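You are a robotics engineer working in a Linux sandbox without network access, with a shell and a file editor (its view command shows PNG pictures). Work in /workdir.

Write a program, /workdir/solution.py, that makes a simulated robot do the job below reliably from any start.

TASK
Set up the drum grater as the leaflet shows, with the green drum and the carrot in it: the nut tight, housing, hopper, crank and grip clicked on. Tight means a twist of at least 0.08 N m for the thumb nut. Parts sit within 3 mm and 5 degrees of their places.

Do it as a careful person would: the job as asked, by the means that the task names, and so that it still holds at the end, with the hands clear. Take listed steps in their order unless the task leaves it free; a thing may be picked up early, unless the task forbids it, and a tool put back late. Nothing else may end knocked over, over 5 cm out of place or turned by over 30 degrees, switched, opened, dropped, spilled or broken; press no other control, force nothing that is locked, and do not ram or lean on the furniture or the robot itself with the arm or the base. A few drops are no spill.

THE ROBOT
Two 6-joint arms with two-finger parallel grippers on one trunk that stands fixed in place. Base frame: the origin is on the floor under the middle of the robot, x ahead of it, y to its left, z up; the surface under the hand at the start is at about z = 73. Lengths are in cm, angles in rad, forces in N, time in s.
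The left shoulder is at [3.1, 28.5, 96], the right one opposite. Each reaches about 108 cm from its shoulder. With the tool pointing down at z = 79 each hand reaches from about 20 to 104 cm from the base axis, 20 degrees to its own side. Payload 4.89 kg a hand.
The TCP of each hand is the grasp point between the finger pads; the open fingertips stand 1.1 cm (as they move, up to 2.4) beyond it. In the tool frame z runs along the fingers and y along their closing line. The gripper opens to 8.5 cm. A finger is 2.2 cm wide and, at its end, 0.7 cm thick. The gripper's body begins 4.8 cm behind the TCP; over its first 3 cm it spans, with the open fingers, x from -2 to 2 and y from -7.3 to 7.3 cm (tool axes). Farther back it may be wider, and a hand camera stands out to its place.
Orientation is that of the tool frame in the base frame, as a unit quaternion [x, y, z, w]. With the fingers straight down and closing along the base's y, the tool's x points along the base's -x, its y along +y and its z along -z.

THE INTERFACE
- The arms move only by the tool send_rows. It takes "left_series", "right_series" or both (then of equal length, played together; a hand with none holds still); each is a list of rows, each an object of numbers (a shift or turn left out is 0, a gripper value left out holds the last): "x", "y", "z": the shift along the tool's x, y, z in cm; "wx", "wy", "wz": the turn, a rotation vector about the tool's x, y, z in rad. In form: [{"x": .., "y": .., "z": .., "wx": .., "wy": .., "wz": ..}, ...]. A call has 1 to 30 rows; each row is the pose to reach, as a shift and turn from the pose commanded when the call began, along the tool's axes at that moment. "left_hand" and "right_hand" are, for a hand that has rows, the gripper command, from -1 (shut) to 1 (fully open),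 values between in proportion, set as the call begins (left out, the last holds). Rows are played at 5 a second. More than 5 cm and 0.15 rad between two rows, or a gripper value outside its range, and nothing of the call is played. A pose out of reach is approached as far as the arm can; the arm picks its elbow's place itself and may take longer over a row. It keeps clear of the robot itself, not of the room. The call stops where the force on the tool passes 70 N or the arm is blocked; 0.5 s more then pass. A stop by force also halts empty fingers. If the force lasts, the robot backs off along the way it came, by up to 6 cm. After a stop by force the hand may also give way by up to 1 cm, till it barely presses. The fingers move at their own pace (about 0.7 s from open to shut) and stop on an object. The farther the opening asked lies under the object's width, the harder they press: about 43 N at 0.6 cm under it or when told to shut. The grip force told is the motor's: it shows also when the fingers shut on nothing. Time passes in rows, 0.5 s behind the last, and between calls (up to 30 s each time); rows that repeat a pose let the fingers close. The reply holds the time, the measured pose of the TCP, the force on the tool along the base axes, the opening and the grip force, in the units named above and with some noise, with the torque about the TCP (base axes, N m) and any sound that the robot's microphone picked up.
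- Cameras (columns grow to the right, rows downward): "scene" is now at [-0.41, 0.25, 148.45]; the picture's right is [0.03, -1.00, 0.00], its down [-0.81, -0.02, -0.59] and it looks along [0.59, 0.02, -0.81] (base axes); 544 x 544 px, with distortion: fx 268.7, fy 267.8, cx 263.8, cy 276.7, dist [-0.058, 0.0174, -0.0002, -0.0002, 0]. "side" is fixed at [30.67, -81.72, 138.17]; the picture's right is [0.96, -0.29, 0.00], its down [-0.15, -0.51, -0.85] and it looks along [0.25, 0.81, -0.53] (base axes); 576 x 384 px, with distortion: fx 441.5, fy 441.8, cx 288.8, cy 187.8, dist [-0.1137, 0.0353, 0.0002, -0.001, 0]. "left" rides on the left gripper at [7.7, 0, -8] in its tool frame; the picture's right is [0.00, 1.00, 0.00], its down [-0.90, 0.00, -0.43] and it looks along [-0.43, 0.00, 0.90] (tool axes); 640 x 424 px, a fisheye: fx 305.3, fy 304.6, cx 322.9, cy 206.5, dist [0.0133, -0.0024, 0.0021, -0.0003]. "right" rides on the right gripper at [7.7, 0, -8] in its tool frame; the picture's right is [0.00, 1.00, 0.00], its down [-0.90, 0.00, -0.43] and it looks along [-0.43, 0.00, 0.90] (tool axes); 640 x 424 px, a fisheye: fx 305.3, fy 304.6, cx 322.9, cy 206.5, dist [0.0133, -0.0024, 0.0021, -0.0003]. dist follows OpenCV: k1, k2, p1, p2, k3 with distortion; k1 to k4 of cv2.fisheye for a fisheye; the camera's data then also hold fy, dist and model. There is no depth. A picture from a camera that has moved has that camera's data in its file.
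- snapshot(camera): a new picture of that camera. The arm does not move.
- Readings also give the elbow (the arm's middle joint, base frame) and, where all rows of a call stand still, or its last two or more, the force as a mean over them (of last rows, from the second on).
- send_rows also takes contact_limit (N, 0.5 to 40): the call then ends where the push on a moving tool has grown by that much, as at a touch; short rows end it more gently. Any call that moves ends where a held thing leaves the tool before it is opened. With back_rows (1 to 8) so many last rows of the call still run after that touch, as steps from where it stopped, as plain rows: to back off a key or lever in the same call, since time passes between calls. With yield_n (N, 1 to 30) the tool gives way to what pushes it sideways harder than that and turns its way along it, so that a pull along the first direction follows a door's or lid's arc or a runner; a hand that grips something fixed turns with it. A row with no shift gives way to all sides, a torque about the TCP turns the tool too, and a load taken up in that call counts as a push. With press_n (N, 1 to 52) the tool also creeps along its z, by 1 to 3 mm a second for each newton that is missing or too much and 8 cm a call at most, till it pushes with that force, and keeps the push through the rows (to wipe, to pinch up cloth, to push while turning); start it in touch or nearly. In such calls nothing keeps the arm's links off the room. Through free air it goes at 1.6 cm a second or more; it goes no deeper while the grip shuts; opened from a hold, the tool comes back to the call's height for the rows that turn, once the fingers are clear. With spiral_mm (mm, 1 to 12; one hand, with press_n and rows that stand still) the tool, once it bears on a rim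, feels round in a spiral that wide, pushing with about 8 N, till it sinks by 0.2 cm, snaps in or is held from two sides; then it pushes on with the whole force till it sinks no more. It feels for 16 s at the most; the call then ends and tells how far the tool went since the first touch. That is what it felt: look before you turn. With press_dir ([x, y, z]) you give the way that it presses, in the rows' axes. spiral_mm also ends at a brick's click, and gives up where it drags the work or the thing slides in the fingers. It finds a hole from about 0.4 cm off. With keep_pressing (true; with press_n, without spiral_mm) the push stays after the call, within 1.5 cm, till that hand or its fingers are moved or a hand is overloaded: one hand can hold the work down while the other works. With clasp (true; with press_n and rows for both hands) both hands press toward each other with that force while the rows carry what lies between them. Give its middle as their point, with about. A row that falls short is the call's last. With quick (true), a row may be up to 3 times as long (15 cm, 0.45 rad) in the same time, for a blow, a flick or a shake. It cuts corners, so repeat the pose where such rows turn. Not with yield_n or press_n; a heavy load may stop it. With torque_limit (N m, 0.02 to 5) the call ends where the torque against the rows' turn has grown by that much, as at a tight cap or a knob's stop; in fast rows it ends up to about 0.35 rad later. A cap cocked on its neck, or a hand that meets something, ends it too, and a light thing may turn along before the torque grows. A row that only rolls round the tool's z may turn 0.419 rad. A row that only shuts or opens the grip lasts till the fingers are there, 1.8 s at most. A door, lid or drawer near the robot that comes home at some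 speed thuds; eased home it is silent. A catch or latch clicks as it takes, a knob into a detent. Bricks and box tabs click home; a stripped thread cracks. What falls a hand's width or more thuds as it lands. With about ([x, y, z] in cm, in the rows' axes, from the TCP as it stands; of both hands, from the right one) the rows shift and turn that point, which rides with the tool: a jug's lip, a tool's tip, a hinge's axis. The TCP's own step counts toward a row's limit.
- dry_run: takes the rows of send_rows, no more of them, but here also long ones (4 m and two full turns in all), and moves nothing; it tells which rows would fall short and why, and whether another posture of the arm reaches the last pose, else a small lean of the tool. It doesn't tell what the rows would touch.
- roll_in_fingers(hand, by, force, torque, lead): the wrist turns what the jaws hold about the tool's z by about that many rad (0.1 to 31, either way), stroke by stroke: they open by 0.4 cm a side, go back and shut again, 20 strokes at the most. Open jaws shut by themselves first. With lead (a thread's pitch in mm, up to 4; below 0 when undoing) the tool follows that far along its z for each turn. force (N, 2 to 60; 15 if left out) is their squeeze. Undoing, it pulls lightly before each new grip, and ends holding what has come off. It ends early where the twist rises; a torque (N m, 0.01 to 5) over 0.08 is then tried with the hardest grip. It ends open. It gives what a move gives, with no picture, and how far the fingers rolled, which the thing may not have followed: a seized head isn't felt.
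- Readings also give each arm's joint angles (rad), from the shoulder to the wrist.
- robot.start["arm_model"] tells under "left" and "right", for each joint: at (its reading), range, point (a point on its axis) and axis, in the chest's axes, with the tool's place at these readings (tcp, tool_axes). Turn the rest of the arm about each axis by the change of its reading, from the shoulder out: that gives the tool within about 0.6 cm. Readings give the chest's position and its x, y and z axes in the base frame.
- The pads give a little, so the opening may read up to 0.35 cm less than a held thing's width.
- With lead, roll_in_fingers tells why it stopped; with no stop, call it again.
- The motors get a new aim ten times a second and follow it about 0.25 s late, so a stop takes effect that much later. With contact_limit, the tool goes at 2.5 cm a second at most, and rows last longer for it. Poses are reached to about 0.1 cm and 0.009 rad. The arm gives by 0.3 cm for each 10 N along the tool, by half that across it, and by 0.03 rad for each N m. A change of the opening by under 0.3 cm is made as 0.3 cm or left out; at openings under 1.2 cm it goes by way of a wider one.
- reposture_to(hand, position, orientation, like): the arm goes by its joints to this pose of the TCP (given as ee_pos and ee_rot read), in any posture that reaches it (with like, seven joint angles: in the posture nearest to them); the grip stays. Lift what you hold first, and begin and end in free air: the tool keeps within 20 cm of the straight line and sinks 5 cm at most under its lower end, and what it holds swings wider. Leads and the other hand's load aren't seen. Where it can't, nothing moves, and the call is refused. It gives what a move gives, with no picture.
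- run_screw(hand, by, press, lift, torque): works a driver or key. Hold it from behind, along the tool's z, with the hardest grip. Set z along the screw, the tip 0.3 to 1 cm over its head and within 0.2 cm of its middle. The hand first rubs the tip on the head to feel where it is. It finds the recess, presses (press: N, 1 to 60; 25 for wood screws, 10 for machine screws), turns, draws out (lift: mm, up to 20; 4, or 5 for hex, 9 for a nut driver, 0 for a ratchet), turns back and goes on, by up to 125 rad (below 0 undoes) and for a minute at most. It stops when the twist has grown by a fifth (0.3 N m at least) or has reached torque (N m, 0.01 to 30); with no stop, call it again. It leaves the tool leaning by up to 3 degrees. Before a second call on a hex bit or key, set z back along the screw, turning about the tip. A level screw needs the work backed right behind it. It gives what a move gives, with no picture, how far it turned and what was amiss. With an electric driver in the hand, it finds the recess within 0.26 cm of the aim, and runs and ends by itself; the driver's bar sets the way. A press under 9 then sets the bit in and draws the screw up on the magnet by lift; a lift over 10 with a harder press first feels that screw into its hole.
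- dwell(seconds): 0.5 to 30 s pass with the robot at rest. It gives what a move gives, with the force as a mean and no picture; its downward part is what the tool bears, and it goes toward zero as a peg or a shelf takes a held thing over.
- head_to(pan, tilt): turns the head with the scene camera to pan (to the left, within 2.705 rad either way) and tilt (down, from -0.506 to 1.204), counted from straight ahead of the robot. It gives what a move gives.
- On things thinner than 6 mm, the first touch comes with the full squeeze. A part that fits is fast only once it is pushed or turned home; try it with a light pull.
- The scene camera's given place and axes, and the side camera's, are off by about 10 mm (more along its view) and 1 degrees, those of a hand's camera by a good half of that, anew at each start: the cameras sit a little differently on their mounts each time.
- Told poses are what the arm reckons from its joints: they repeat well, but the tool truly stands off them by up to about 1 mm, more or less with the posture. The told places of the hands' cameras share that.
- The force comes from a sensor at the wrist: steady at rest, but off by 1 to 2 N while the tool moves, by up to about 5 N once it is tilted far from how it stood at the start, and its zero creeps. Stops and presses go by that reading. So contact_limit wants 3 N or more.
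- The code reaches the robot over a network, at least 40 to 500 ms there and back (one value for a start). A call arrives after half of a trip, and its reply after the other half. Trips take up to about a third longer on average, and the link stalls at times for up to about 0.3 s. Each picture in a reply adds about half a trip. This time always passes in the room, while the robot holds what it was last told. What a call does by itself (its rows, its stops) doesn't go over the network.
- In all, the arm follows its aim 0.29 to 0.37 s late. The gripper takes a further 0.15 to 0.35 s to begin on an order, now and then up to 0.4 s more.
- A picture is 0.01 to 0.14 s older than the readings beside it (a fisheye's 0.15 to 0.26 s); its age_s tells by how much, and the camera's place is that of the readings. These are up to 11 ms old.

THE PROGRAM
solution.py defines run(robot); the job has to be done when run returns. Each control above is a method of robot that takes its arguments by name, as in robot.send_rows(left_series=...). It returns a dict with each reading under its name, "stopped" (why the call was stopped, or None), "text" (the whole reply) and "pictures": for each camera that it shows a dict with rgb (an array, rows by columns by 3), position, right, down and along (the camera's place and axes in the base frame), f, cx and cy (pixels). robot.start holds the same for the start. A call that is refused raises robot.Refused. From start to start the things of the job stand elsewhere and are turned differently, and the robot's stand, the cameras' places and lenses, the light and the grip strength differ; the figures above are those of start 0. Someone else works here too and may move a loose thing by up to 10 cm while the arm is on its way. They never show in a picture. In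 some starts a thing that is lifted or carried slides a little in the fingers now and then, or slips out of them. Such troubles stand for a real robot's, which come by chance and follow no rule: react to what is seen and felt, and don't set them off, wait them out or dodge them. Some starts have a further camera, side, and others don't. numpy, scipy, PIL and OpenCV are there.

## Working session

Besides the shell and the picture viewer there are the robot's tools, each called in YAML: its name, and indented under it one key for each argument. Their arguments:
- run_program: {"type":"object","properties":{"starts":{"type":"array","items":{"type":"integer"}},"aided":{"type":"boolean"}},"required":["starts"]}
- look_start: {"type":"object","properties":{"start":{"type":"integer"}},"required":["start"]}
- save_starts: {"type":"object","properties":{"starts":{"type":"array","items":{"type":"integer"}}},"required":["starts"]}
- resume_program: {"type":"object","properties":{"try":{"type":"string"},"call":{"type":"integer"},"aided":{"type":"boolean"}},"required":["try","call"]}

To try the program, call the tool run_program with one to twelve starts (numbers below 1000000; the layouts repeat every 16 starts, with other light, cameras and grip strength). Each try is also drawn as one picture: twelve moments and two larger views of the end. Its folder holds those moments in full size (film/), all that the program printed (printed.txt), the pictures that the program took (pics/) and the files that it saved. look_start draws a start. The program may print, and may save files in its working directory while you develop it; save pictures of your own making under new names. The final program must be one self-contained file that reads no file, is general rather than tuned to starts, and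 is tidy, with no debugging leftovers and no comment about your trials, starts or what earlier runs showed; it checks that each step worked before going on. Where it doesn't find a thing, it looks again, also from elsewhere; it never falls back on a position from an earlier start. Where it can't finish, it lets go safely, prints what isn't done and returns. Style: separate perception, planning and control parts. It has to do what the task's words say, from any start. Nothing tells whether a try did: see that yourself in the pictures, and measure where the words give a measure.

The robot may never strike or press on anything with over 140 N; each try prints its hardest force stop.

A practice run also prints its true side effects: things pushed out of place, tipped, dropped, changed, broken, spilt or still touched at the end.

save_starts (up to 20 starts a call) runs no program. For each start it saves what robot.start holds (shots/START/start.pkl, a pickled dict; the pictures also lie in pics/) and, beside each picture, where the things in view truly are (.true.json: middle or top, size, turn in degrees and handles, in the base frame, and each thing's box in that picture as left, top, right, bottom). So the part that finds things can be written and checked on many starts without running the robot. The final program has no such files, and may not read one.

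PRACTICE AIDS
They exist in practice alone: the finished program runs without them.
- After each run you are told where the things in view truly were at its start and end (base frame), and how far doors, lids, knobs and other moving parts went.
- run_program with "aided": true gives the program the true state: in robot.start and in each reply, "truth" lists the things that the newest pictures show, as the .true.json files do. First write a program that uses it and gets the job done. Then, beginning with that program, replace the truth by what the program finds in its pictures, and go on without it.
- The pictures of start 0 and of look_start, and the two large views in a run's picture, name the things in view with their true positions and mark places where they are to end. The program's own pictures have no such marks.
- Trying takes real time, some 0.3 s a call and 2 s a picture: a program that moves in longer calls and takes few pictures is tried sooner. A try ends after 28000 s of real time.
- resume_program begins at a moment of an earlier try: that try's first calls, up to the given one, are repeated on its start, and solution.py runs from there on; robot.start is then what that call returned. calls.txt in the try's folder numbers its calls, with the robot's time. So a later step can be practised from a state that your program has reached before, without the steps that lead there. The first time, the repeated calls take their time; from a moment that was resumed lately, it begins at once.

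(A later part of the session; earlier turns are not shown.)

```bash
cd /workdir; cat src/46_transfer.py src/60_control.py
```

```text
class Seat:
    """The place of a part: on which other part, where on it, and how it goes there.

    The part moves along its own z axis, in the given sense, and overlaps its base over the last 'lead' cm.
    It may have to click in, or be let go some cm above its place."""

    def __init__(self, base, at, lead, sense=-1, clicks=False, drop=0.0, play=0.35, hands=HANDS):
        self.base, self.at, self.lead, self.sense = base, at, lead, sense
        self.clicks, self.drop, self.play, self.hands = clicks, drop, play, hands
        self.backed = base in ('drum', 'crank')   # the left hand has to steady the drum for it

    def home(self, world):
        base = world.where(self.base)
        if self.base == 'drum':
            base = nearest_twin('drum', base, SEATS['drum'].home(world))
        return base @ self.at

    def release(self, world):
        """The pose at which the fingers let the part go."""
        return self.home(world) @ shift(0, 0, self.drop)

    def way(self, world):
        return self.sense * self.home(world)[:3, 2]

    def miss(self, world, T):
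        """How far a pose is from home: short of it along the way, to the side, and in tilt."""
        local = inverse(self.home(world)) @ T
        return -self.sense * local[2, 3], np.hypot(*local[:2, 3]), angle_between(local[:3, 2], Z)

    def begun(self, world, T):
        """Whether a part at this pose is at least partly in its seat."""
        if self.base not in world.fitted:
            return False
        short, aside, tilt = self.miss(world, T)
        return -0.8 < short < self.lead + self.drop and aside < 0.7 and tilt < 15 * DEG


SEATS = {   # in the leaflet's order
    'bowl': Seat('stand', shift(-7.48, 0, PLATE_TOP), 0.5),
    'housing': Seat('stand', HOUSING_ON_STAND, 1.95, clicks=True),
    'drum': Seat('housing', pose(axes(X, -Z), (-5.2, 0, 0)), 11.6, sense=1, hands=('left',)),
    'bush': Seat('drum', shift(0, 0, 8.85), 3.95, play=0.85, hands=('right',)),
    'crank': Seat('drum', shift(0, 0, 10.6), 2.2, clicks=True, hands=('right',)),
    'nut': Seat('drum', shift(0, 0, 11.8), 1.0, hands=('right',)),
    'grip': Seat('crank', shift(6.4, 0, 0.75), 2.05, clicks=True, hands=('right',)),
    'hopper': Seat('housing', shift(0, 0, 7.04), 1.2, clicks=True),
    'carrot': Seat('housing', shift(0, 0, 2.6), 2.7, drop=5.4, play=0.7),
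    'pusher': Seat('housing', shift(0, 0, 6.18), 4.45, play=0.7),
}
BACK_OFF = 5.0    # how far the open hand stands back before and after a hold
STANDOFF = 2.0    # how far a part stands before its base when it is lined up


def seated_pose(world, name):
    """The pose of a part exactly in its seat, turned there as it is now as far as the seat allows."""
    home, T = SEATS[name].home(world), world.poses[name]
    return home @ turn(Z * roll_to(home, T)) if name in ('drum', 'crank') else nearest_twin(name, home, T)


def true_up(world):
    """Takes the fitted parts to lie exactly in their seats, so that plans do not hang on errors of measurement."""
    for name in world.fitted[1:]:
        world.move(name, seated_pose(world, name))


class Hold:
    """A grasp at one place: the tool's pose there, how wide the fingers may open, and the way that leads the part there."""

    def __init__(self, hand, grasp, tool, opening, part, way=-Z):
        self.hand, self.grasp, self.tool, self.opening, self.part, self.way = hand, grasp, tool, opening, part, way

    def moved_with(self, name, T):
        """The tool's pose for the same hold on the part at a slightly different pose."""
        return nearest_twin(name, T, self.part) @ inverse(self.part) @ self.tool


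class Site:
    """All holds of one hand on a part at one pose, by grasp and by twin, with their costs.

    A hold's clearance is checked only when a plan asks for that hold."""

    def __init__(self, space, name, T, way=-Z, travel=4.0, grasps=None, slacks=(2.2, 1.4, 0.9), upright=0.7):
        self.space, self.T, self.way, self.travel, self.slacks = space, T, way, travel, slacks
        self.grasps = grasps or grasps_of(name)
        self.tools = T @ twins(name) @ np.array([g.tool for g in self.grasps])[:, None]
        q = space.arm.solve(self.tools)
        cost = strain(q) + 0.04 * np.abs(q - space.world.joints[space.hand]).sum(axis=1)
        self.cost = cost.reshape(self.tools.shape[:2]) + upright * (1 + self.tools[..., 2, 2])
        for tools, grasp, cost in zip(self.tools, self.grasps, self.cost):
            lowest = (tools[:, 2, :3] @ gripper_corners(round(grasp.width, 1)).T).min(axis=1) + tools[:, 2, 3]
            cost[np.isnan(cost) | (tools[:, 2, 2] > 0.12) | (lowest < space.world.level - BOARD_THICK)] = np.inf
        for hand, tool in space.world.balked:
            near = np.linalg.norm(self.tools[..., :3, 3] - tool[:3, 3], axis=2) < BACK_OFF + 2
            self.cost += 1.5 * (hand == space.hand) * near * (np.sum(self.tools[..., :3, :3] * tool[:3, :3], axis=(2, 3)) > 2.85)
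        self.openings = np.full(self.cost.shape, np.nan)

    def check(self, g):
        """Checks the cheapest hold with a grasp; tells whether that had been done before."""
        if np.isnan(self.openings[g]).all():
            self.cost[g, self.space.fingers_blocked(self.tools[g], self.grasps[g].width)] = np.inf
        k = self.cost[g].argmin()
        if not np.isnan(self.openings[g, k]):
            return True
        if np.isinf(self.cost[g, k]):
            return False
        grasp, G = self.grasps[g], self.tools[g, k]
        drawn = [shift(-self.way * d) @ G for d in np.linspace(0, self.travel, 2 + int(self.travel / 3))]
        closed = self.space.along([drawn], grasp.width)[0][0]
        options = [(np.inf, 0.0)]
        for slack in self.slacks if closed > 0.05 else ():
            room = self.space.along([[G @ shift(0, 0, -d) for d in (0, BACK_OFF / 2, BACK_OFF)]], grasp.opening(slack))[0][0]
            if room > 0.05:
                options.append((0.4 * (self.slacks[0] - slack) + tightness(min(room, closed)), grasp.opening(slack)))
            if room >= min(0.6, closed):
                break
        extra, self.openings[g, k] = min(options)
        self.cost[g, k] += extra
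        return False

    def hold(self, g):
        k = self.cost[g].argmin()
        return Hold(self.space.hand, self.grasps[g], self.tools[g, k], self.openings[g, k], self.T, self.way)

    def holds(self):
        """(cost, hold) for the free holds, the cheapest first; of grasps that are much alike only the best."""
        extra = np.array([grasp.cost for grasp in self.grasps])
        while np.isfinite((self.cost.min(axis=1) + extra).min()):
            g = (self.cost.min(axis=1) + extra).argmin()
            if self.check(g):
                yield self.cost[g].min() + extra[g], self.hold(g)
                extra[[self.grasps[g].resembles(grasp) for grasp in self.grasps]] = np.inf

    def best(self):
        """The cheapest free hold, or None."""
        return next(self.holds(), (np.inf, None))[1]


def seat_site(space, name, grasps=None, at=None):
    """The holds that bring a part into its seat, or that take it at a pose in which it is there already."""
    seat, world = SEATS[name], space.world
    T, travel = (seat.release(world), seat.lead + STANDOFF) if at is None else (at, 0.0)
    site = Site(space, name, T, seat.way(world), travel, grasps, (1.6, 1.0, 0.5), 0.2)
    drawn_back = strain(space.arm.solve(shift(-site.way * (travel + 1.5)) @ site.tools))
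    site.cost += np.nan_to_num(drawn_back, nan=3.0).reshape(site.cost.shape) / 2
    if name == 'nut':   # the farther the hand can turn it, the better
        reach = np.isfinite(site.cost).mean(axis=1)
        site.cost += (np.array([2.0 * (g.tilt > 5) for g in site.grasps]) + 0.8 / (reach + 0.01) - 0.8)[:, None]
    if name == 'crank':   # it clicks on only under a push through its hub
        site.cost[[g.width < 1.5 for g in site.grasps]] = np.inf
    return site


def steadying_hold(world):
    """The left hand's hold on the drum in the housing."""
    world = copy.copy(world)
    world.held, world.joints = dict.fromkeys(HANDS), {hand: world.arms[hand].solve(PARKED[hand])[0] for hand in HANDS}
    return seat_site(Space(world, 'left', ['drum']), 'drum', at=SEATS['drum'].home(world)).best()


def seat_space(world, hand, name):
    """The room that a hand has at a part's seat, where the other one has made way or steadies the drum."""
    hold = SEATS[name].backed and not world.steadying and steadying_hold(world)
    if hold:
        world = world.posed(hold)
        world.steadying = True
    return Space(world, hand, [name], making_way=True)


def push_hold(world, name):
    """The best of pushes_on for a part in its seat, as a hold."""
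    without, slacks = (['crank', 'grip'], (2.0, 1.5)) if name == 'grip' else ([name], (0.0,))
    options = []
    for hand in HANDS:
        if not world.busy(hand):
            space = Space(world, hand, without, making_way=True)
            site = Site(space, name, seated_pose(world, name), travel=0.0, grasps=pushes_on(name), slacks=slacks, upright=0.2)
            site.cost[site.tools[..., 2, 0] < -0.1] += 1.0   # better with the camera on top
            options += itertools.islice(site.holds(), 1)
    return min(options, key=lambda option: option[0], default=(np.inf, None))[1]


def resting_poses(world, name, ups=None):
    """(cost, pose) for ways to set a part down, at the roomiest place on each third of the board."""
    shape, poses = SHAPES[name], []
    ups = ups or RESTS[name][:SAFE_RESTS.get(name, 3)]
    tree = cKDTree(np.concatenate([carry(T, thing.skin)[:, :2] for thing, T in world.things([name])]))
    spots = board_points(world.board)
    room = np.minimum(np.minimum(tree.query(spots[:, :2])[0], 1 - world.off_board(spots)), 10)
    merit = room - 0.05 * np.hypot(spots[:, 0] - 55, spots[:, 1])
    spots = [spots[third[merit[third].argmax()]] for third in np.array_split(np.arange(len(spots)), 3)]
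    for spot, (rank, up) in itertools.product(spots, enumerate(ups)):
        level = turn(swing(up, Z) if up[2] > -0.999 else X * np.pi)
        for a in np.arange(0, 2 * np.pi / (shape.folds if abs(up[2]) > 0.999 else 1), np.pi / 4):
            R = (turn(Z * a) @ level)[:3, :3]
            rise = -((shape.corners - shape.centre) @ R[2]).min()
            T = pose(R, spot + Z * rise - R @ shape.centre)
            outline = carry(T, shape.corners)
            if tree.query(outline[:, :2])[0].min() > 1.5 and world.off_board(outline).max() < -0.5:
                poses.append((0.6 * min(rank, 2), T))
    return poses


def resting_hold(space, name, grasp):
    """The best hold for setting down a part that is held with a grasp, if need be just as it hangs, or None."""
    level = [T for _, T in sorted(resting_poses(space.world, name), key=lambda rest: rest[0])]
    hanging = [shift(0, 0, 0.8) @ T for _, T in resting_poses(space.world, name, [-grasp.tool[:3, 2]])]
    for T in level + hanging:
        hold = Site(space, name, T, grasps=[grasp]).best()
        if hold:
            return hold
    return None


def free_turn(space, tool, axis, centre, opening):
    """How far back and how far on the open hand can turn about an axis, as two angles."""
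    ends = []
    for sense in (-1, 1):
        angles = sense * np.arange(0, 5.6, 0.1)
        q = space.arm.solve([turn(axis * a, centre) @ tool for a in angles])
        fine = (np.abs(np.diff(q, axis=0)).max(axis=1) < 0.35) & (space.clearance(q[1:], opening) > 0.02) & (q[1:, 2] > 0.3)
        ends.append(angles[np.append(fine, False).argmin()])
    return max(ends[0], ends[1] - 5.6), ends[1]


SAFE_RESTS = {'bowl': 1, 'housing': 4, 'drum': 1, 'bush': 2, 'crank': 1, 'nut': 2}
SET_DOWN_COST, HANDOVER_COST = 3.0, 4.0
FACING = {'left': -65 * DEG, 'right': 65 * DEG}   # the headings with which the hands face each other


def showing_poses(world, hand):
    """Tool poses in which a hand holds a part out to the other one, over the free front of the board."""
    spot = carry(world.board, np.array([-4.0, -14.0, 24.0]))
    return [pose(axes(slanted(FACING[hand], slant * DEG), X), spot) @ turn(Z * roll * DEG)
            for slant, roll in itertools.product((45, 75, 10), (0, 90, 180, 270))]


def plan_handover(world, name, giver, grasp):
    """How the other hand can take a part over for its seat: (cost, the giver's hold, the taker's hold), or None."""
    taker, opening = other(giver), grasp.opening(1.0)
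    afterwards = copy.copy(world)
    afterwards.held, afterwards.steadying = dict.fromkeys(HANDS), False
    seating = seat_site(seat_space(afterwards, taker, name), name)
    wanted = [Grasp(hold.grasp.tool, hold.grasp.width, hold.grasp.tilt, cost) for cost, hold in itertools.islice(seating.holds(), 6)]
    options = []
    for tool in showing_poses(world, giver):
        effort = strain(world.arms[giver].solve(tool))[0]
        if not wanted or not effort < 1.0:
            continue
        show = Hold(giver, grasp, tool, opening, tool @ inverse(grasp.tool))
        site = Site(Space(world.posed(show), taker, [name]), name, show.part, travel=0.0, grasps=wanted, slacks=(1.6, 1.0), upright=0.2)
        site.cost[site.tools[..., :3, 2] @ tool[:3, 2] > 0.35] = np.inf
        cost, take = next(site.holds(), (np.inf, None))
        if take:
            away = [[tool @ shift(0, 0, -d) for d in (0, BACK_OFF / 2, BACK_OFF)]]
            room = Space(world.posed(take), giver, [name]).along(away, opening)[0][0]
            if room > 0.2:
                options.append((cost + effort + tightness(room), show, take))
    return min(options, key=lambda option: option[0], default=None)


class Routes:
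    """The ways in which a part can get from where it lies to its seat: directly, by setting it down, or from hand to hand.

    A place is (cost of stopping there, {hand: site}). Costs start as hopeful guesses and are checked as routes use them."""

    def __init__(self, world, name):
        self.world, self.name = world, name
        self.spaces = {hand: Space(world, hand, [name], making_way=True) for hand in HANDS if not world.busy(hand)}
        self.grasp_costs = np.array([g.cost for g in grasps_of(name)])
        self.places = [self.place(0, world.poses[name], -lifting_way(world, name)),
                       (0, {hand: seat_site(seat_space(world, hand, name), name) for hand in SEATS[name].hands})]
        self.givers = [other(hand) for hand in SEATS[name].hands if other(hand) in self.spaces]
        self.handovers, self.handed_from = {}, {}

    def place(self, stop, T, way=-Z):
        return stop, {hand: Site(space, self.name, T, way) for hand, space in self.spaces.items()}

    def add_stops(self):
        self.places += [self.place(SET_DOWN_COST + extra, T) for extra, T in resting_poses(self.world, self.name)]

    def handover(self, giver, grasp):
        if (giver, grasp) not in self.handovers:
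            self.handovers[giver, grasp] = plan_handover(self.world, self.name, giver, grasp) if len(self.handovers) < 16 else None
        return self.handovers[giver, grasp]

    def check_handover(self, i):
        """Finds the hold by which to take the part from a place in order to hand it over."""
        options = [(np.inf, None)]
        for giver in self.givers:
            for cost, hold in itertools.islice(self.places[i][1][giver].holds(), 5):
                if self.handover(giver, hold.grasp):
                    options.append((cost + HANDOVER_COST + self.handover(giver, hold.grasp)[0], hold))
                    break
        self.handed_from[i] = min(options, key=lambda option: option[0])

    def cheapest(self):
        """The cheapest route's cost and its first move: the hold to take the part by, and where to leave it.

        That is a hold to set it down by, 'seat' or 'other hand'."""
        while True:
            costs = np.array([[sites[hand].cost.min(axis=1) if hand in sites else self.grasp_costs + np.inf for hand in HANDS]
                              for _, sites in self.places])
            takes = costs + self.grasp_costs
            moves = takes.reshape(len(costs), 1, -1) + costs.reshape(len(costs), -1)
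            lengths = moves.min(axis=2) + [stop for stop, _ in self.places]
            handed = takes[:, [hand in self.givers for hand in HANDS]].min(axis=(1, 2), initial=np.inf) + HANDOVER_COST + 1
            for i, (cost, _) in self.handed_from.items():
                handed[i] = cost
            by_hand = handed < lengths[:, 1]
            lengths[by_hand, 1] = handed[by_hand]
            totals, before = dijkstra(np.where(np.isfinite(lengths), lengths + 1e-6, 0), indices=0, return_predecessors=True)
            if not np.isfinite(totals[1]):
                return np.inf, None, None
            checked, to = True, 1
            while to:
                i = before[to]
                if to == 1 and by_hand[i]:
                    if i not in self.handed_from:
                        checked = False
                        self.check_handover(i)
                    move = self.handed_from[i][1], 'other hand'
                else:
                    hand, g = divmod(moves[i, to].argmin(), len(self.grasp_costs))
                    take, leave = (self.places[k][1][HANDS[hand]] for k in (i, to))
                    checked = all([take.check(g), leave.check(g), checked])
                    move = take.hold(g), 'seat' if to == 1 else leave.hold(g)
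                to = i
            if checked:
                return totals[1], *move


def plan_transfer(world, name):
    """The cost of bringing a loose part to its seat, the hold to take it by, and where to leave it."""
    routes = Routes(world, name)
    plan = routes.cheapest()
    if plan[0] > SET_DOWN_COST + 2 and any(site.best() for site in routes.places[0][1].values()):
        routes.add_stops()
        plan = routes.cheapest()
    return plan


# ---------------------------------------------------------------- control

class Setback(Exception):
    """Something went otherwise than planned; the step may be tried again."""


GIVE = 0.03   # how far in cm an arm gives for each newton


class Body:
    """Drives the arms and keeps the world's record of them up to date."""

    def __init__(self, robot, world):
        self.robot, self.world = robot, world
        self.mounts = {hand: Mount() for hand in HANDS}
        self.reading = dict(robot.start)
        self.zeros = {hand: np.zeros((2, 3)) for hand in HANDS}
        self.clicked = False   # whether a part was heard to click on since the last taring
        self.popped = False    # whether the housing's clip was heard to come undone since it was last pressed on
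        self.undone = False    # whether it has stayed silent since, so that the next click may be its own
        self.note(robot.start)

    def listen(self, reply):
        for sound in re.findall('pop|snap', str(reply.get('heard'))):
            self.clicked = self.clicked or sound == 'snap' and not self.undone
            self.undone = sound == 'pop'
            self.popped = self.popped or self.undone
        return reply

    def note(self, reply):
        self.reading.update(self.listen(reply))
        for hand in HANDS:
            self.world.joints[hand] = np.array(self.reading[hand + '_joint angles'])[[0, 1, 3, 4, 5, 6]]
            self.world.gaps[hand] = float(self.reading[hand + '_finger_gap'])
            self.world.tools[hand] = pose(Rotation.from_quat(self.reading[hand + '_ee_rot']).as_matrix(),
                                          self.reading[hand + '_ee_pos'])
        return reply

    def tool(self, hand):
        return self.world.tools[hand]

    def wrench(self, hand):
        """The force on a tool and the torque about its TCP, counted from the last taring."""
        return np.array([self.reading[hand + '_force'], self.reading[hand + '_wrist_torque']], float) - self.zeros[hand]

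    def zero(self, hand):
        """Takes what a hand felt last for no load."""
        self.zeros[hand] += self.wrench(hand)

    def tare(self, hand):
        """Rests to learn what a hand feels without a load, and begins to listen anew."""
        self.rest(hand, 3)
        self.zero(hand)
        self.clicked = False

    def twist(self, hand, axis, point):
        """The torque in N m that a hand feels about an axis through a point."""
        force, torque = self.wrench(hand)
        return float((torque + np.cross(self.tool(hand)[:3, 3] - point, force) / 100) @ axis)

    def play_together(self, series, **options):
        """Sends each hand's tool poses as rows; gives the reason if the robot stopped."""
        for first in range(0, max(map(len, series.values())), 30):
            for hand, poses in series.items():
                steps = inverse(self.tool(hand)) @ poses[first:first + 30]
                options[hand + '_series'] = [dict(zip(('x', 'y', 'z', 'wx', 'wy', 'wz'), map(float, [*T[:3, 3], *rotation_vector(T)])))
                                             for T in steps]
            try:
                reply = self.note(self.robot.send_rows(**options))
            except self.robot.Refused as refusal:
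                raise Setback(f'a move was refused: {refusal}') from refusal
            if reply['stopped']:
                return reply['stopped']
        return None

    def play(self, hand, poses, opening=None, **options):
        if opening is not None:
            options[hand + '_hand'] = float(np.clip(2 * opening / WIDEST - 1, -1, 1))
        return self.play_together({hand: poses}, **options)

    def line(self, hand, goal, pace=3.0, about=(0, 0, 0), **options):
        """Moves a point of the tool straight to where it is at the goal, by so many cm a row."""
        here = self.tool(hand)
        about = np.asarray(about, float)
        step = offset(here, goal, about)
        distance, angle = apart(here, goal)
        count = max(1, int(np.ceil(max(distance / pace, angle / min(0.13, 0.06 * pace)))))
        return self.play(hand, [shift(k * step[:3]) @ turn(k * step[3:], carry(here, about)) @ here
                                for k in np.minimum(1, np.arange(1, count + 2) / count)], **options)

    def back_off(self, hand, distance):
        """Draws an empty hand back along its fingers."""
        goal = self.tool(hand) @ shift(0, 0, -distance)
        if 'left the tool' in (self.line(hand, goal, 1.5) or ''):
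            self.line(hand, goal, 1.5)

    def rest(self, hand, rows=1, opening=None, **options):
        """Stands still, for the fingers to move or for a steady force reading."""
        return self.play(hand, [self.tool(hand)] * rows, opening, **options)

    def travel(self, hand, goal, opening=None, margin=1.2):
        """Takes the tool, and what it holds, to a pose by a free path."""
        world, arm = self.world, self.world.arms[hand]
        end = arm.solve(goal)[0]
        if np.isnan(end).any():
            raise Setback('out of reach')
        space, gap, load = Space(world, hand), max(world.gaps[hand], opening or 0), world.held[hand]
        path = plan_path(space, world.joints[hand], end, gap, load, margin)
        if path is None and space.clearance(world.joints[hand], gap, load)[0] < 0.6:
            self.line(hand, roomiest_way(space, self.tool(hand), world.gaps[hand], load), 0.5, contact_limit=6)
            path = plan_path(space, world.joints[hand], end, gap, load, margin)
        if path is None:
            world.balked.append((hand, goal))
            raise Setback('no free path')
        q = np.concatenate([joint_line(arm, a, b) for a, b in zip([world.joints[hand]] + path, path)] + [[end]])
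        stopped = self.play(hand, arm.forward(q)[0], opening)
        if stopped:
            raise Setback(stopped)
        distance, angle = apart(self.tool(hand), goal)
        if distance > 0.25 or angle > 0.012:
            self.line(hand, goal)
            distance, angle = apart(self.tool(hand), goal)
        if distance > 1.0 or angle > 0.06:
            world.balked.append((hand, goal))
            raise Setback('the arm fell short')
        self.zero(hand)

    def park(self, hand):
        """Takes an empty hand to its own side, out of the other's way."""
        if not self.world.busy(hand) and apart(self.tool(hand), PARKED[hand])[0] > 2:
            self.travel(hand, PARKED[hand])

    def pressing(self, hand, way, force):
        """The options of a call in which a hand keeps pushing along a direction, allowing for what it reads unloaded."""
        reading = float(np.clip(force - self.zeros[hand][0] @ way, 1, 52))
        return dict(press_n=reading, press_dir=[float(c) for c in way @ self.tool(hand)[:3, :3]])

    def eased(self, hand, way):
        """The tool's pose, shifted so that it gives way to the force across a direction."""
        force = self.wrench(hand)[0]
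        return shift(np.clip(GIVE * (force - way * (force @ way)), -0.2, 0.2)) @ self.tool(hand)

    def press(self, hand, way, force, rows=5, **options):
        """Pushes along a direction with a set force."""
        return self.play(hand, [self.tool(hand)] * rows, **self.pressing(hand, way, force), **options)

    def touch(self, hand, way, distance):
        """Creeps along a direction until the tool meets something; tells whether it did."""
        return bool(self.line(hand, shift(way * distance) @ self.tool(hand), 0.06, contact_limit=3.5))

    def load(self, forces):
        """Shifts the hands by as much as their arms give in coming to push with these forces; gives the least of their pushes."""
        series = {}
        for hand, force in forces.items():
            missing, along = force + self.wrench(hand)[0], self.tool(hand)[:3, 2]
            step = GIVE / 2 * (missing + along * (missing @ along))
            series[hand] = [shift(share * step) @ self.tool(hand) for share in (0.5, 1, 1, 1)]
        self.play_together(series)
        return min(-self.wrench(hand)[0] @ unit(force) for hand, force in forces.items())

    def clasp(self, way, force):
        """Pushes with the right hand along a way and with the left one against it; gives the lesser push."""
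        return self.load({'left': -force * way, 'right': force * way})

    def lean(self, hand, way, force=3.2):
        """Steps along a way, giving way sideways, until the hand bears on something with most of a light force."""
        for _ in range(12):
            if self.load({hand: force * way}) > 0.75 * force - 0.6:
                return

    def holds_together(self, way):
        """Tries with a light pull whether what the right hand has put on along a way is fast on what the left one holds."""
        pull = 0.0
        for _ in range(8):
            pull = self.clasp(-way, max(0, pull) + 2.5)
            if pull > 3:
                break
        for _ in range(2):
            self.clasp(way, 0.5)
        return pull > 3

    def picture(self, hand):
        reply = self.listen(self.robot.snapshot(camera=hand))
        view = View(reply['pictures'][hand], self.mounts[hand], round(self.world.gaps[hand], 1))
        if self.world.board is not None:
            view.balance(board_points(self.world.board))
        return view
```

```bash
cd /workdir; cat src/70_survey.py src/90_job.py src/44_grasp.py
```

```text
PLAY = {   # how far a fitted part may be off its seat: along its axes, and about them
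    'housing': (0.05, 0.004),
    'drum': ((0.06, 0.06, 0.04), (0.01, 0.01, 0.1)),
    'crank': ((0.04, 0.04, 0.08), (0.008, 0.008, 0.2)),
}


class Scout:
    """Moves the cameras and tells the world what they find."""

    def __init__(self, body):
        self.body, self.world = body, body.world
        self.views = []
        self.last_seen = {}   # by name, near which point a part got lost
        self.unconfirmed = {}   # by name, where a search has found a part that has not yet been seen from nearby
        self.refuted = {name: [] for name in SEATS}
        self.vain_searches = dict.fromkeys(SEATS, 0)
        self.sides = {name: itertools.cycle((0, 30 * DEG, -30 * DEG)) for name in SEATS}   # whence to examine a part next
        self.gripped = {}   # by hand, how its part lay in the fingers when they shut or when it last slid
        self.usual_fit = {}   # by hand, how good a fit its own camera gives of that

    def look(self, hand, point, distance, heading, slant):
        """A picture of a point from about this side and this far, or None if the camera cannot get there."""
        world = self.world
        wishes = sorted(itertools.product((0, 12, -12, 25, -25, 45, -45, 70, -70), (0, 8, -8, 16, 26), (0, 3, 7, 12), (0, 40, -40, 90, -90)),
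                        key=lambda w: abs(w[0]) / 25 + abs(w[1]) / 10 + w[2] / 4 + abs(w[3]) / 50)
        tools = np.array([camera_at(point, slanted(heading + h * DEG, slant + s * DEG), distance + d, r * DEG) for h, s, d, r in wishes])
        q = world.arms[hand].solve(tools)
        space = Space(world, hand)
        usable = [i for i in np.nonzero(strain(q) < 0.9)[0][:250]]
        tries = 0
        for i in usable:
            if tries < 4 and space.clearance(q[i], world.gaps[hand], world.held[hand])[0] > 1.5:
                tries += 1
                try:
                    self.body.travel(hand, tools[i])
                except Setback as setback:
                    if str(setback) != 'no free path':
                        raise
                    continue
                return self.body.picture(hand)
        return None

    def heading_from(self, hand, point):
        arm = self.world.arms[hand]
        x, y, _ = point - arm.base * arm.mirror
        return np.arctan2(y, x)

    def find_stand(self):
        """Finds the stand from afar."""
        body, world = self.body, self.world
        for hand in HANDS:
            body.park(hand)
        views = []
        for x, y in ((62, 10), (75, 22), (50, 25), (68, -5)):
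            for hand, side in zip(HANDS, (1, -1)):
                point = np.array([x, y * side, world.level])
                views += filter(None, [self.look(hand, point, 40, -0.8 * side, 28 * DEG)])
            fit, T = locate_stand(views, world.level)
            if fit > (0.65 if len(views) <= 2 else SURE):
                break
        else:
            raise Setback('the stand is not to be seen')
        world.board = world.poses['stand'] = T
        for view in views:
            view.balance(board_points(world.board))
        self.views = views

    def survey(self):
        """Pictures of the whole work place, and close ones of the stand, which set the cameras' mounts right."""
        body, world = self.body, self.world
        for name, (_, along) in BYSTANDERS.items():
            world.poses['unexplored:' + name] = world.stand @ shift(along, 32, -BOARD_THICK)
        ahead = np.arctan2(world.stand[1, 1], world.stand[0, 1])
        close = []
        for hand, side in zip(HANDS, (-1, 1)):
            body.park(other(hand))
            for x, y in ((31, -13), (31, 10), (10, 12), (10, -14)):
                point = carry(world.stand, np.array([x * side - 2.0, y, 0]))
                heading = (ahead + self.heading_from(hand, point)) / 2
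                self.views += filter(None, [self.look(hand, point, 27, heading, 20 * DEG)])
            point = carry(world.stand, np.array([-3.0, 0, 3]))
            for around, slant, distance in ((-45, 35, 20), (15, 12, 21), (75, 42, 19)):
                close += filter(None, [self.look(hand, point, distance, ahead + side * around * DEG, slant * DEG)])
        self.views += close
        stand = refine(SHAPES['stand'], world.stand, self.views[:2] + close, ROUGH, UPRIGHT, calibrate=True)
        world.board = world.poses['stand'] = refine(SHAPES['stand'], stand, self.views, FINE, UPRIGHT, calibrate=True)
        world.level = world.board[2, 3]

    def find_bystander(self, name):
        """Finds the leaflet or the pot. Till then the arms keep out of its whole side of the table."""
        world, zone = self.world, self.world.poses['unexplored:' + name]
        fit, T = locate_bystander(name, zone, self.views)
        if fit < LIKELY:
            point = carry(zone, np.array([0, -12.0, 5]))
            hand = self.free_hand(point)
            views = [self.look(hand, point, 40, self.heading_from(hand, point) + side * 20 * DEG, 50 * DEG) for side in (-1, 1)]
            fit, T = locate_bystander(name, zone, list(filter(None, views)) + self.views)
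        if fit > LIKELY - 0.1:
            del world.poses['unexplored:' + name]
            world.poses[name] = T

    def take_stock(self):
        """Finds the things behind the board and all loose parts."""
        world = self.world
        for name in BYSTANDERS:
            self.find_bystander(name)
        for name in LOOSE_PARTS:
            fit, T = locate(world, name, self.views, work_spots(world))
            if fit > LIKELY:
                world.poses[name] = T
                if name in RESTING_ON:
                    world.poses[name.split()[-1] + ' rack:' + name] = rack_under(world, name)

    def lose(self, name):
        """Notes that a part is not where it was thought to be."""
        T = self.world.poses.pop(name)
        if name in self.unconfirmed:
            self.refuted[name].append(self.unconfirmed.pop(name))
        else:
            self.last_seen[name] = carry(T, SHAPES[name].centre)

    def hunt(self, name):
        """Searches for a part in new pictures: near where it was last, then everywhere."""
        world, seat, vain = self.world, SEATS[name], self.vain_searches[name]
        if vain > 2:
            raise Setback(f'the {name} is lost')
        rounds = [[carry(world.board, np.array([x, y, 0.0])) for x in xs for y in ys]
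                  for xs, ys in (((-33, -12, 8, 29), (-13, 11)), ((-45, -22, -2, 18, 38), (-20, 16)))]
        if name in self.last_seen:
            rounds.insert(0, [self.last_seen[name] + np.array([x, y, 0]) for x, y in ((-5, 6), (-5, -6), (6, 0))])
        near_seat = np.linalg.norm(self.last_seen.get(name, np.inf) - seat.home(world)[:3, 3]) < 12
        in_seat = [shift(-seat.way(world) * d) @ seat.home(world) for d in np.linspace(0, seat.lead + seat.drop, 4)]
        if near_seat:
            views = self.look_at_seat(name, 20 * DEG)
            self.measure_base(name, views)
            fit, T = settle(name, in_seat, views, world.blockers(name))[0]
            if fit > LIKELY and seat.begun(world, T):
                world.poses[name] = T
                return
        for n, points in enumerate(rounds):
            views = []
            for point in points:
                hand = self.free_hand(point)
                point = np.array([*point[:2], world.level])
                heading = self.heading_from(hand, point) + 0.5 * (n % 2) - 0.5 * vain
                views += filter(None, [self.look(hand, point, 27, heading, (15 + 10 * vain) * DEG)])
            fit, T = locate(world, name, views, work_spots(world, points, 20), guesses=in_seat, refuted=self.refuted[name])
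            if fit > SURE or fit > LIKELY and (n or vain):
                world.poses[name] = T
                if not seat.begun(world, T):
                    self.unconfirmed[name] = T
                return
        self.vain_searches[name], self.refuted[name] = vain + 1, []
        raise Setback(f'the {name} is not to be seen')

    def free_hand(self, point):
        """The free hand nearest to a point; the other one makes way."""
        hand = min((h for h in HANDS if not self.world.busy(h)), key=lambda h: point[1] * self.world.arms[h].mirror[1])
        self.body.park(other(hand))
        return hand

    def examine(self, hand, name):
        """Measures a loose part from nearby, each time from other sides; gives the pictures."""
        world, shape = self.world, SHAPES[name]
        T = world.poses[name]
        middle = carry(T, shape.centre)
        heading = self.heading_from(hand, middle) + next(self.sides[name])
        self.body.park(other(hand))
        views = [self.look(hand, middle, 15 + 0.6 * shape.radius, heading + side * 50 * DEG, 32 * DEG) for side in (-1, 1)]
        views = [view for view in views if view]
        if not views:
            raise Setback(f'no camera gets near the {name}')
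        fit, found = locate(world, name, views, [middle[:2]], 3.0, [T, T @ turn(X * np.pi, shape.centre)])
        if fit < LIKELY:
            self.lose(name)
            raise Setback(f'the {name} was moved')
        self.unconfirmed.pop(name, None)
        found = min(ends_swapped(name, found), key=lambda P: angle_between(P[:3, 2], T[:3, 2]))
        world.poses[name] = measure_lying(world, name, found, views)
        return views

    def review(self, name, views):
        """Looks whether the loose parts round one of them are still in their places; tells whether any was moved."""
        world, moved = self.world, False
        for neighbour in LOOSE_PARTS:
            T = world.poses.get(neighbour)
            if T is None or neighbour == name or neighbour in world.fitted or apart(T, world.poses[name])[0] > 20:
                continue
            centre = SHAPES[neighbour].centre
            if best_views(views, carry(T, centre), 1) and settle(neighbour, [T], views, world.blockers(neighbour))[0][0] < 0.25:
                fit, found = locate(world, neighbour, views, work_spots(world, [T[:3, 3]], 14))
                if fit > SURE and len(best_views(views, carry(found, centre), 2)) == 2:
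                    world.poses[neighbour], moved = found, True
        return moved

    def confirm(self, name, views):
        """Checks by the last of some views that a loose part is still in its place, and measures it by all."""
        world, shape = self.world, SHAPES[name]
        T = world.poses[name]
        blockers = in_the_way(world.blockers(name), views, carry(T, shape.centre), shape.radius)
        seen = refine(shape, T, views[-1:], FINE, stiffness(0.1, 0.02), blockers)
        if quality(shape, seen, views[-1:], blockers) < 0.3 or not alike(name, T, seen, 0.35, 8 * DEG):
            raise Setback(f'the {name} was moved')
        world.poses[name] = measure_lying(world, name, T, views)

    def fit_held(self, hand, views, start, shifts, turns):
        """(quality, pose) of a held part near a pose, within spreads across, along the closing line, and along the sight."""
        world = self.world
        name, tool = world.held[hand][0], self.body.tool(hand)
        blockers = in_the_way(world.blockers(name), views, tool[:3, 3], SHAPES[name].radius)
        if len(views) > 1:
            blockers.append((gripper_shape(round(world.gaps[hand], 1)), tool))
        pads = carry(tool, Z * 1.5)
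        prior = stiffness(shifts, turns, axes(pads - views[0].camera[:3, 3], tool[:3, 0]))
        T = refine(SHAPES[name], start, views, COARSE, prior, blockers, pivot=carry(inverse(start), pads))
        return quality(SHAPES[name], T, views, blockers), T

    def fit_unslid(self, hand, views):
        return self.fit_held(hand, views, self.body.tool(hand) @ self.gripped[hand],
                             (0.08, 0.05, 0.025 * len(views)), (0.008, 0.015, 0.012))

    def fit_slid(self, hand, views):
        tool, name = self.body.tool(hand), self.world.held[hand][0]
        guesses = [tool @ self.gripped[hand]] + slid_candidates(name, tool, self.gripped[hand], self.world.gaps[hand], views)
        return max((self.fit_held(hand, views, T, (0.4, 0.1, 0.4), (0.05, 0.3, 0.05)) for T in guesses), key=lambda r: r[0])

    def follow_held(self, hand, views):
        """Measures how the part lies in the fingers; tells whether that is still about as it was."""
        name, tool = self.world.held[hand][0], self.body.tool(hand)
        expected = tool @ self.gripped[hand]
        fit, T = self.fit_unslid(hand, views)
        if fit < self.usual_fit[hand] - 0.1 or not alike(name, expected, T, 0.2, 3 * DEG):
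            best = self.fit_slid(hand, views)
            fit, T = best if best[0] > fit + 0.08 else (fit, T)
        self.world.held[hand] = name, inverse(tool) @ T
        return fit > 0.3 and alike(name, expected, T, 0.45, 6 * DEG)

    def find_held(self, hand):
        """Finds out with both hands' cameras how a part lies in the fingers; tells whether it was seen there."""
        body, world = self.body, self.world
        name = world.held[hand][0]
        body.park(other(hand))
        tools = showing_poses(world, hand)
        q = world.arms[hand].solve(tools)
        body.travel(hand, tools[np.nanargmin(strain(q) + 0.2 * np.abs(q - world.joints[hand]).sum(axis=1))], margin=2.4)
        middle = carry(world.where(name), SHAPES[name].centre)
        views = list(filter(None, [self.look(other(hand), middle, 16 + SHAPES[name].radius, FACING[other(hand)], 65 * DEG)]))
        views.insert(0, body.picture(hand))
        unslid, slid = self.fit_unslid(hand, views), self.fit_slid(hand, views)
        fit, T = slid if slid[0] > unslid[0] + 0.03 else unslid
        self.gripped[hand] = inverse(body.tool(hand)) @ T
        self.usual_fit[hand] = self.fit_unslid(hand, views[:1])[0]
        world.held[hand] = name, self.gripped[hand]
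        return fit > LIKELY

    def measure_stand(self, views):
        """Measures the stand anew, which a push may have shifted; gives the quality of the fit."""
        world = self.world
        shape = SHAPES['stand with housing' if 'housing' in world.fitted else 'stand']
        blockers = in_the_way(world.blockers('stand', 'housing') if 'housing' in world.fitted else world.blockers('stand'),
                              views, carry(world.stand, shape.centre), shape.radius)
        T = refine(shape, world.stand, views, COARSE, stiffness((0.15, 0.15, 0.08), (0.001, 0.001, 0.008)), blockers)
        fit = quality(shape, T, views, blockers)
        if fit < LIKELY + 0.05 and not any(world.held.values()):
            found = relocate_stand(world, shape, views, [] if len(world.fitted) > 1 else blockers)
            fit, T = found if found[0] > max(LIKELY, fit + 0.1) else (fit, T)
        world.move('stand', T)
        return fit

    def check_stand(self):
        """Looks whether the stand is still in its place."""
        point = carry(self.world.stand, np.array([-3.0, 0, 3]))
        hand = self.free_hand(point)
        views = [self.look(hand, point, 28, self.heading_from(hand, point) + side * 30 * DEG, 35 * DEG) for side in (-1, 1)]
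        if any(views):
            self.measure_stand([view for view in views if view])

    def measure_fitted(self, name, views, shifts, turns, shortfalls=(0,)):
        """Measures a part that lies within some spreads of its seat, however rolled; gives the quality of the fit."""
        world, shape = self.world, SHAPES[name]
        T, expected, way = world.poses[name], seated_pose(world, name), SEATS[name].way(world)
        blockers = in_the_way(world.blockers(name), views, carry(T, shape.centre), shape.radius)
        fits = [refine(shape, shift(-short * way) @ T, views, COARSE, stiffness(shifts, turns, T[:3, :3]), blockers, expected,
                       pivot=shape.centre * Z) for short in shortfalls]
        fit, T = max(((quality(shape, T, views, blockers) - 0.1 * short, T) for T, short in zip(fits, shortfalls)), key=lambda r: r[0])
        if fit > 0.2:
            world.move(name, T)
        return fit

    def measure_base(self, name, views):
        """Measures the parts that lead from the stand to a part's seat."""
        base = SEATS[name].base
        if base == 'stand':
            self.measure_stand(views)
        else:
            self.measure_base(base, views)
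            self.measure_fitted(base, views, *PLAY[base])

    def look_at_seat(self, name, aside=0.0):
        """Pictures that show how far a part is in its seat."""
        world = self.world
        home = SEATS[name].home(world)
        middle = carry(home, Z * 6.0 if name == 'drum' else SHAPES[name].centre)
        ahead = np.arctan2(world.stand[1, 1], world.stand[0, 1]) + aside
        hand = 'left' if name == 'bowl' else 'right'
        self.body.park(other(hand))
        sides = ((0, 0), (90, 6)) if name == 'carrot' else ((-10, 45), (-70, 45)) if name == 'bowl' else ((10, 55), (70, 55))
        views = [self.look(hand, middle, 17, ahead + around * DEG, slant * DEG) for around, slant in sides]
        return [view for view in views if view]

    def measure_in_seat(self, name, views):
        """Measures a part that lies in its seat or a little short of it; gives the quality of the fit."""
        self.measure_base(name, views)
        fit = self.measure_fitted(name, views, 0.3, (0.05, 0.05, 0.1), (0, 0.4, 0.8))
        return 1.5 * fit if name == 'drum' else fit   # the housing hides most of the drum

    def standing_proud(self, name, views):
        """Whether the views show a part short of its seat by the way that it goes as it clicks."""
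        return self.measure_in_seat(name, views) < 0.3 or SEATS[name].miss(self.world, self.world.poses[name])[0] > 0.12

    def seated(self, name, views):
        """Whether the views show a part in its seat."""
        world = self.world
        fit = self.measure_in_seat(name, views)
        short, aside, tilt = SEATS[name].miss(world, world.poses[name])
        if fit < 0.2:
            self.lose(name)
        return fit > 0.3 and np.hypot(short, aside) < SEATS[name].play and tilt < 0.3 * SEATS[name].play


# ---------------------------------------------------------------- job

ATTEMPTS = 14


class Job:
    """Works through the leaflet."""

    def __init__(self, robot, world=None):
        self.world = world or World(robot.start)
        self.body = Body(robot, self.world)
        self.scout = Scout(self.body)
        self.handler = Handler(self.body, self.scout)
        self.fitter = Fitter(self.body, self.scout, self.handler)

    def prepare(self):
        self.scout.find_stand()
        self.scout.survey()
        self.scout.take_stock()

    def step(self, name):
        """Does one of the leaflet's steps, and sees that it leaves the housing clicked on."""
        setbacks = []
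        while len(setbacks) < ATTEMPTS:
            try:
                if setbacks:
                    self.recover(name, afresh=setbacks.count(setbacks[-1]) % 2 == 0)
                if name not in self.world.fitted:
                    self.secure_housing()
                    self.fitter.fit(name)
                return self.secure_housing()
            except Setback as setback:
                setbacks.append(str(setback))
                print(f'{name}: {setback}')
        raise Setback(f'the {name} could not be fitted')

    def secure_housing(self):
        if self.body.popped and 'housing' in self.world.fitted and not any(self.world.held.values()):
            self.fitter.refit_housing()

    def recover(self, name, afresh):
        """Sorts out what became of a part after a setback. To begin afresh, it is set down and the stand is looked at."""
        handler, hand = self.handler, self.world.holder(name)
        handler.release_drum()
        if hand and (not handler.look_over(hand) or afresh) and self.world.held[hand]:
            handler.put_aside(hand)
        if afresh:
            self.scout.check_stand()

    def finish(self):
        """Lets go of everything safely and takes the hands clear."""
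        handler = self.handler
        for action in [functools.partial(self.empty, hand) for hand in HANDS] + [handler.release_drum] + [
                functools.partial(self.body.park, hand) for hand in HANDS]:
            try:
                action()
            except Setback as setback:
                print(f'while clearing away: {setback}')

    def empty(self, hand):
        if self.world.held[hand] and not self.handler.has_lost(hand):
            try:
                self.handler.put_aside(hand)
            except Setback:
                self.handler.lower(hand)
        self.world.held[hand] = None


def run(robot):
    job = Job(robot)
    try:
        job.prepare()
        for name in SEATS:
            job.step(name)
    except Setback as setback:
        print(f'Stopped: {setback}.')
    job.finish()
    missing = [name for name in SEATS if name not in job.world.fitted]
    print('Not done: ' + ', '.join(missing) + '.' if missing else 'The grater is set up.')


class Grasp:
    """A way to hold a part: the tool's pose in the part's frame, and the part's width between the pads."""

    def __init__(self, tool, width, tilt, cost):
        self.tool, self.width, self.tilt, self.cost = tool, width, tilt, cost

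    def opening(self, slack):
        return min(WIDEST, self.width + slack)

    def resembles(self, grasp):
        return self.width == grasp.width and angle_between(self.tool[:3, 2], grasp.tool[:3, 2]) < 20 * DEG


def pinches(point, closing, approach, width, tilts, depths, cost=0.0, sides=(0.0,)):
    """Grasps at a point, tilted about the closing line, with the fingertips some depth past the point."""
    closing, grasps = unit(closing), []
    for tilt, depth, side, flip in itertools.product(tilts, depths, sides, (1, -1)):
        z = turn(closing * tilt * DEG)[:3, :3] @ unit(approach)
        x = np.cross(closing, z)
        tcp = np.array(point) - z * (fingertip(width) - depth) + x * side * np.sign(tilt)
        if tilt or not side:
            grasps.append(Grasp(pose(axes(z, x * flip), tcp), width, abs(tilt),
                                cost + 0.6 * (1 - depth / depths[0]) + 0.5 * abs(side)))
    return grasps


@functools.lru_cache(maxsize=None)
def grasps_of(name):
    """The grasps of a part, up to turns that leave it the same, in which only the pads touch it."""
    every, half = range(-165, 181, 15), range(-90, 91, 15)
    wall = unit([0.36, 0, 0.93])
    grasps = {
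        'bowl': lambda: (pinches([4.02, 0, 3.15], np.cross(Y, wall), -wall, 0.4, (0, 15, -15, 30, -30), (0.9,))
                         + pinches([0, 0, 0.9], Y, Z, 7.0, (0, 15, -15), (0.5,), 3.0)),
        'housing': lambda: ([g for c in (X, Y) for z in (6.4, 5.0) for g in
                             pinches([0, 0, z], c, -Z, 3.96, range(-135, 136, 15), (1.3, 0.7), 0.2 * (6.4 - z))]
                            + pinches([0.48, 0, -4.2], X, Z, 3.66, range(-120, 121, 15), (0.8,), 1.0)
                            + [g for c in (Y, Z) for x in (-3.3, 3.65) for g in
                               pinches([x, 0, 0], c, -X * np.sign(x), 6.04, range(-90, 91, 30), (1.0,), 1.0)]),
        'drum': lambda: [g for a in np.arange(-45, 45, 7.5) * DEG for c in [np.array([-np.sin(a), np.cos(a), 0])] for g in (
            pinches([0, 0, -0.2], c, np.cross(c, Z), 5.76, (0,), (1.3,))
            + pinches([0, 0, 0.45], c, Z, 5.76, (0, 30, -30, 60, -60), (0.45,), 0.8, (0, 0.6, -0.6))
            + pinches([0, 0, 4.5], c, np.cross(c, Z), 5.18, (0, 30, -30), (1.0,), 1.0))],
        'bush': lambda: (pinches([0, 0, 1.3], Y, -Z, 3.18, every, (0.26,), 0, (0, 0.7, -0.7))
                         + pinches([0, 0, 1.2], Y, -Z, 3.18, every, (0.7,), 0.3)
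                         + pinches([0, 0, 0.35], Y, Z, 2.3, (0, 15, -15), (0.3,), 0.5)
                         + pinches([0, 0, 0.8], Z, -X, 1.59, (0,), (0.9,), 1.0)),
        'crank': lambda: (pinches([0, 0, 0.65], Y, -Z, 1.96, every, (0.42, 0.2), 0, (0, 0.7, -0.7))
                          + pinches([3.4, 0, 0.35], Y, -Z, 0.98, every, (0.2,), 1.5)
                          + pinches([3.4, 0, 0.35], Z, -Y, 0.7, every, (0.4,), 1.5)),
        'nut': lambda: (pinches([0, 0, 0.7], Y, -Z, 2.84, every, (0.4, 0.2), 0, (0, 0.7, -0.7))
                        + pinches([0, 0, 0.87], Z, -X, 1.75, (0,), (0.9,), 1.0)),
        'grip': lambda: pinches([0, 0, 2.0], Y, -Z, 2.14, every, (0.7, 0.35)),
        'hopper': lambda: (pinches([0, 0, 3.4], Y, -Z, 5.8, every, (1.2, 0.7))
                           + pinches([0, 0, 0.6], Y, Z, 4.68, range(-60, 61, 15), (0.5,), 0.5)
                           + pinches([0, 2.58, 3.0], unit([0, 0.956, -0.293]), [0, -0.293, -0.956], 0.35, (0, 20, -20), (0.7,), 1.5)),
        'carrot': lambda: (pinches([0, 0, 2.9], Y, -Z, 2.86, half, (0.6,))
                           + pinches([0, 0, 1.8], Y, -Z, 2.86, every, (0.9, 0.5), 0.5)),
        'pusher': lambda: (pinches([0, 0, 5.3], Y, -Z, 3.18, half, (0.9, 0.5))
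                           + [g for c in (Y, X + Y) for g in pinches([0, 0, 7.5], c, -Z, 2.64, (0,), (0.8,), 0.3)]
                           + pinches([0, 0, 3.3], Y, -Z, 3.18, every, (0.9,), 0.5)),
    }[name]()
    skin = SHAPES[name].skin

    def only_pads(g):
        local = carry(inverse(g.tool), skin)
        return (box_distance(local, gripper_boxes(round(g.width, 1))[4:]).min() > 0.15
                and box_distance(local, gripper_boxes(round(g.opening(1.0), 1))).min() > 0.05)

    return [g for g in grasps if only_pads(g)]


def pushes_on(name):
    """Grasps that make a part click on without trusting to friction.

    The fingers' ends stand just short of its hub or across two corners of its rim; the grip is squeezed together with the crank."""
    return {
        'housing': lambda: pinches([0, 0, 8.24], X + Y, -Z, 3.3, (0,), (-0.4,)) + pinches([0, 0, 8.24], X - Y, -Z, 3.3, (0,), (-0.4,)),
        'hopper': lambda: pinches([0, 0, 3.57], X + Y, -Z, 5.9, (0,), (-0.4,)),
        'crank': lambda: [g for tilt in (15, 30, 45, 60) for c in (Y, X + Y, X - Y, X) for g in
                          pinches([0, 0, 1.19], c, -Z, 1.25, (tilt, -tilt), (-0.5,), tilt / 60, (1.1,))],
        'grip': lambda: pinches([0, 0, 1.43], Z, -X, 4.3, (0,), (0.9,)),
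    }[name]()


def twins(name):
    folds = SHAPES[name].folds
    return np.array([turn(Z * 2 * np.pi * k / folds) for k in range(folds)])
```

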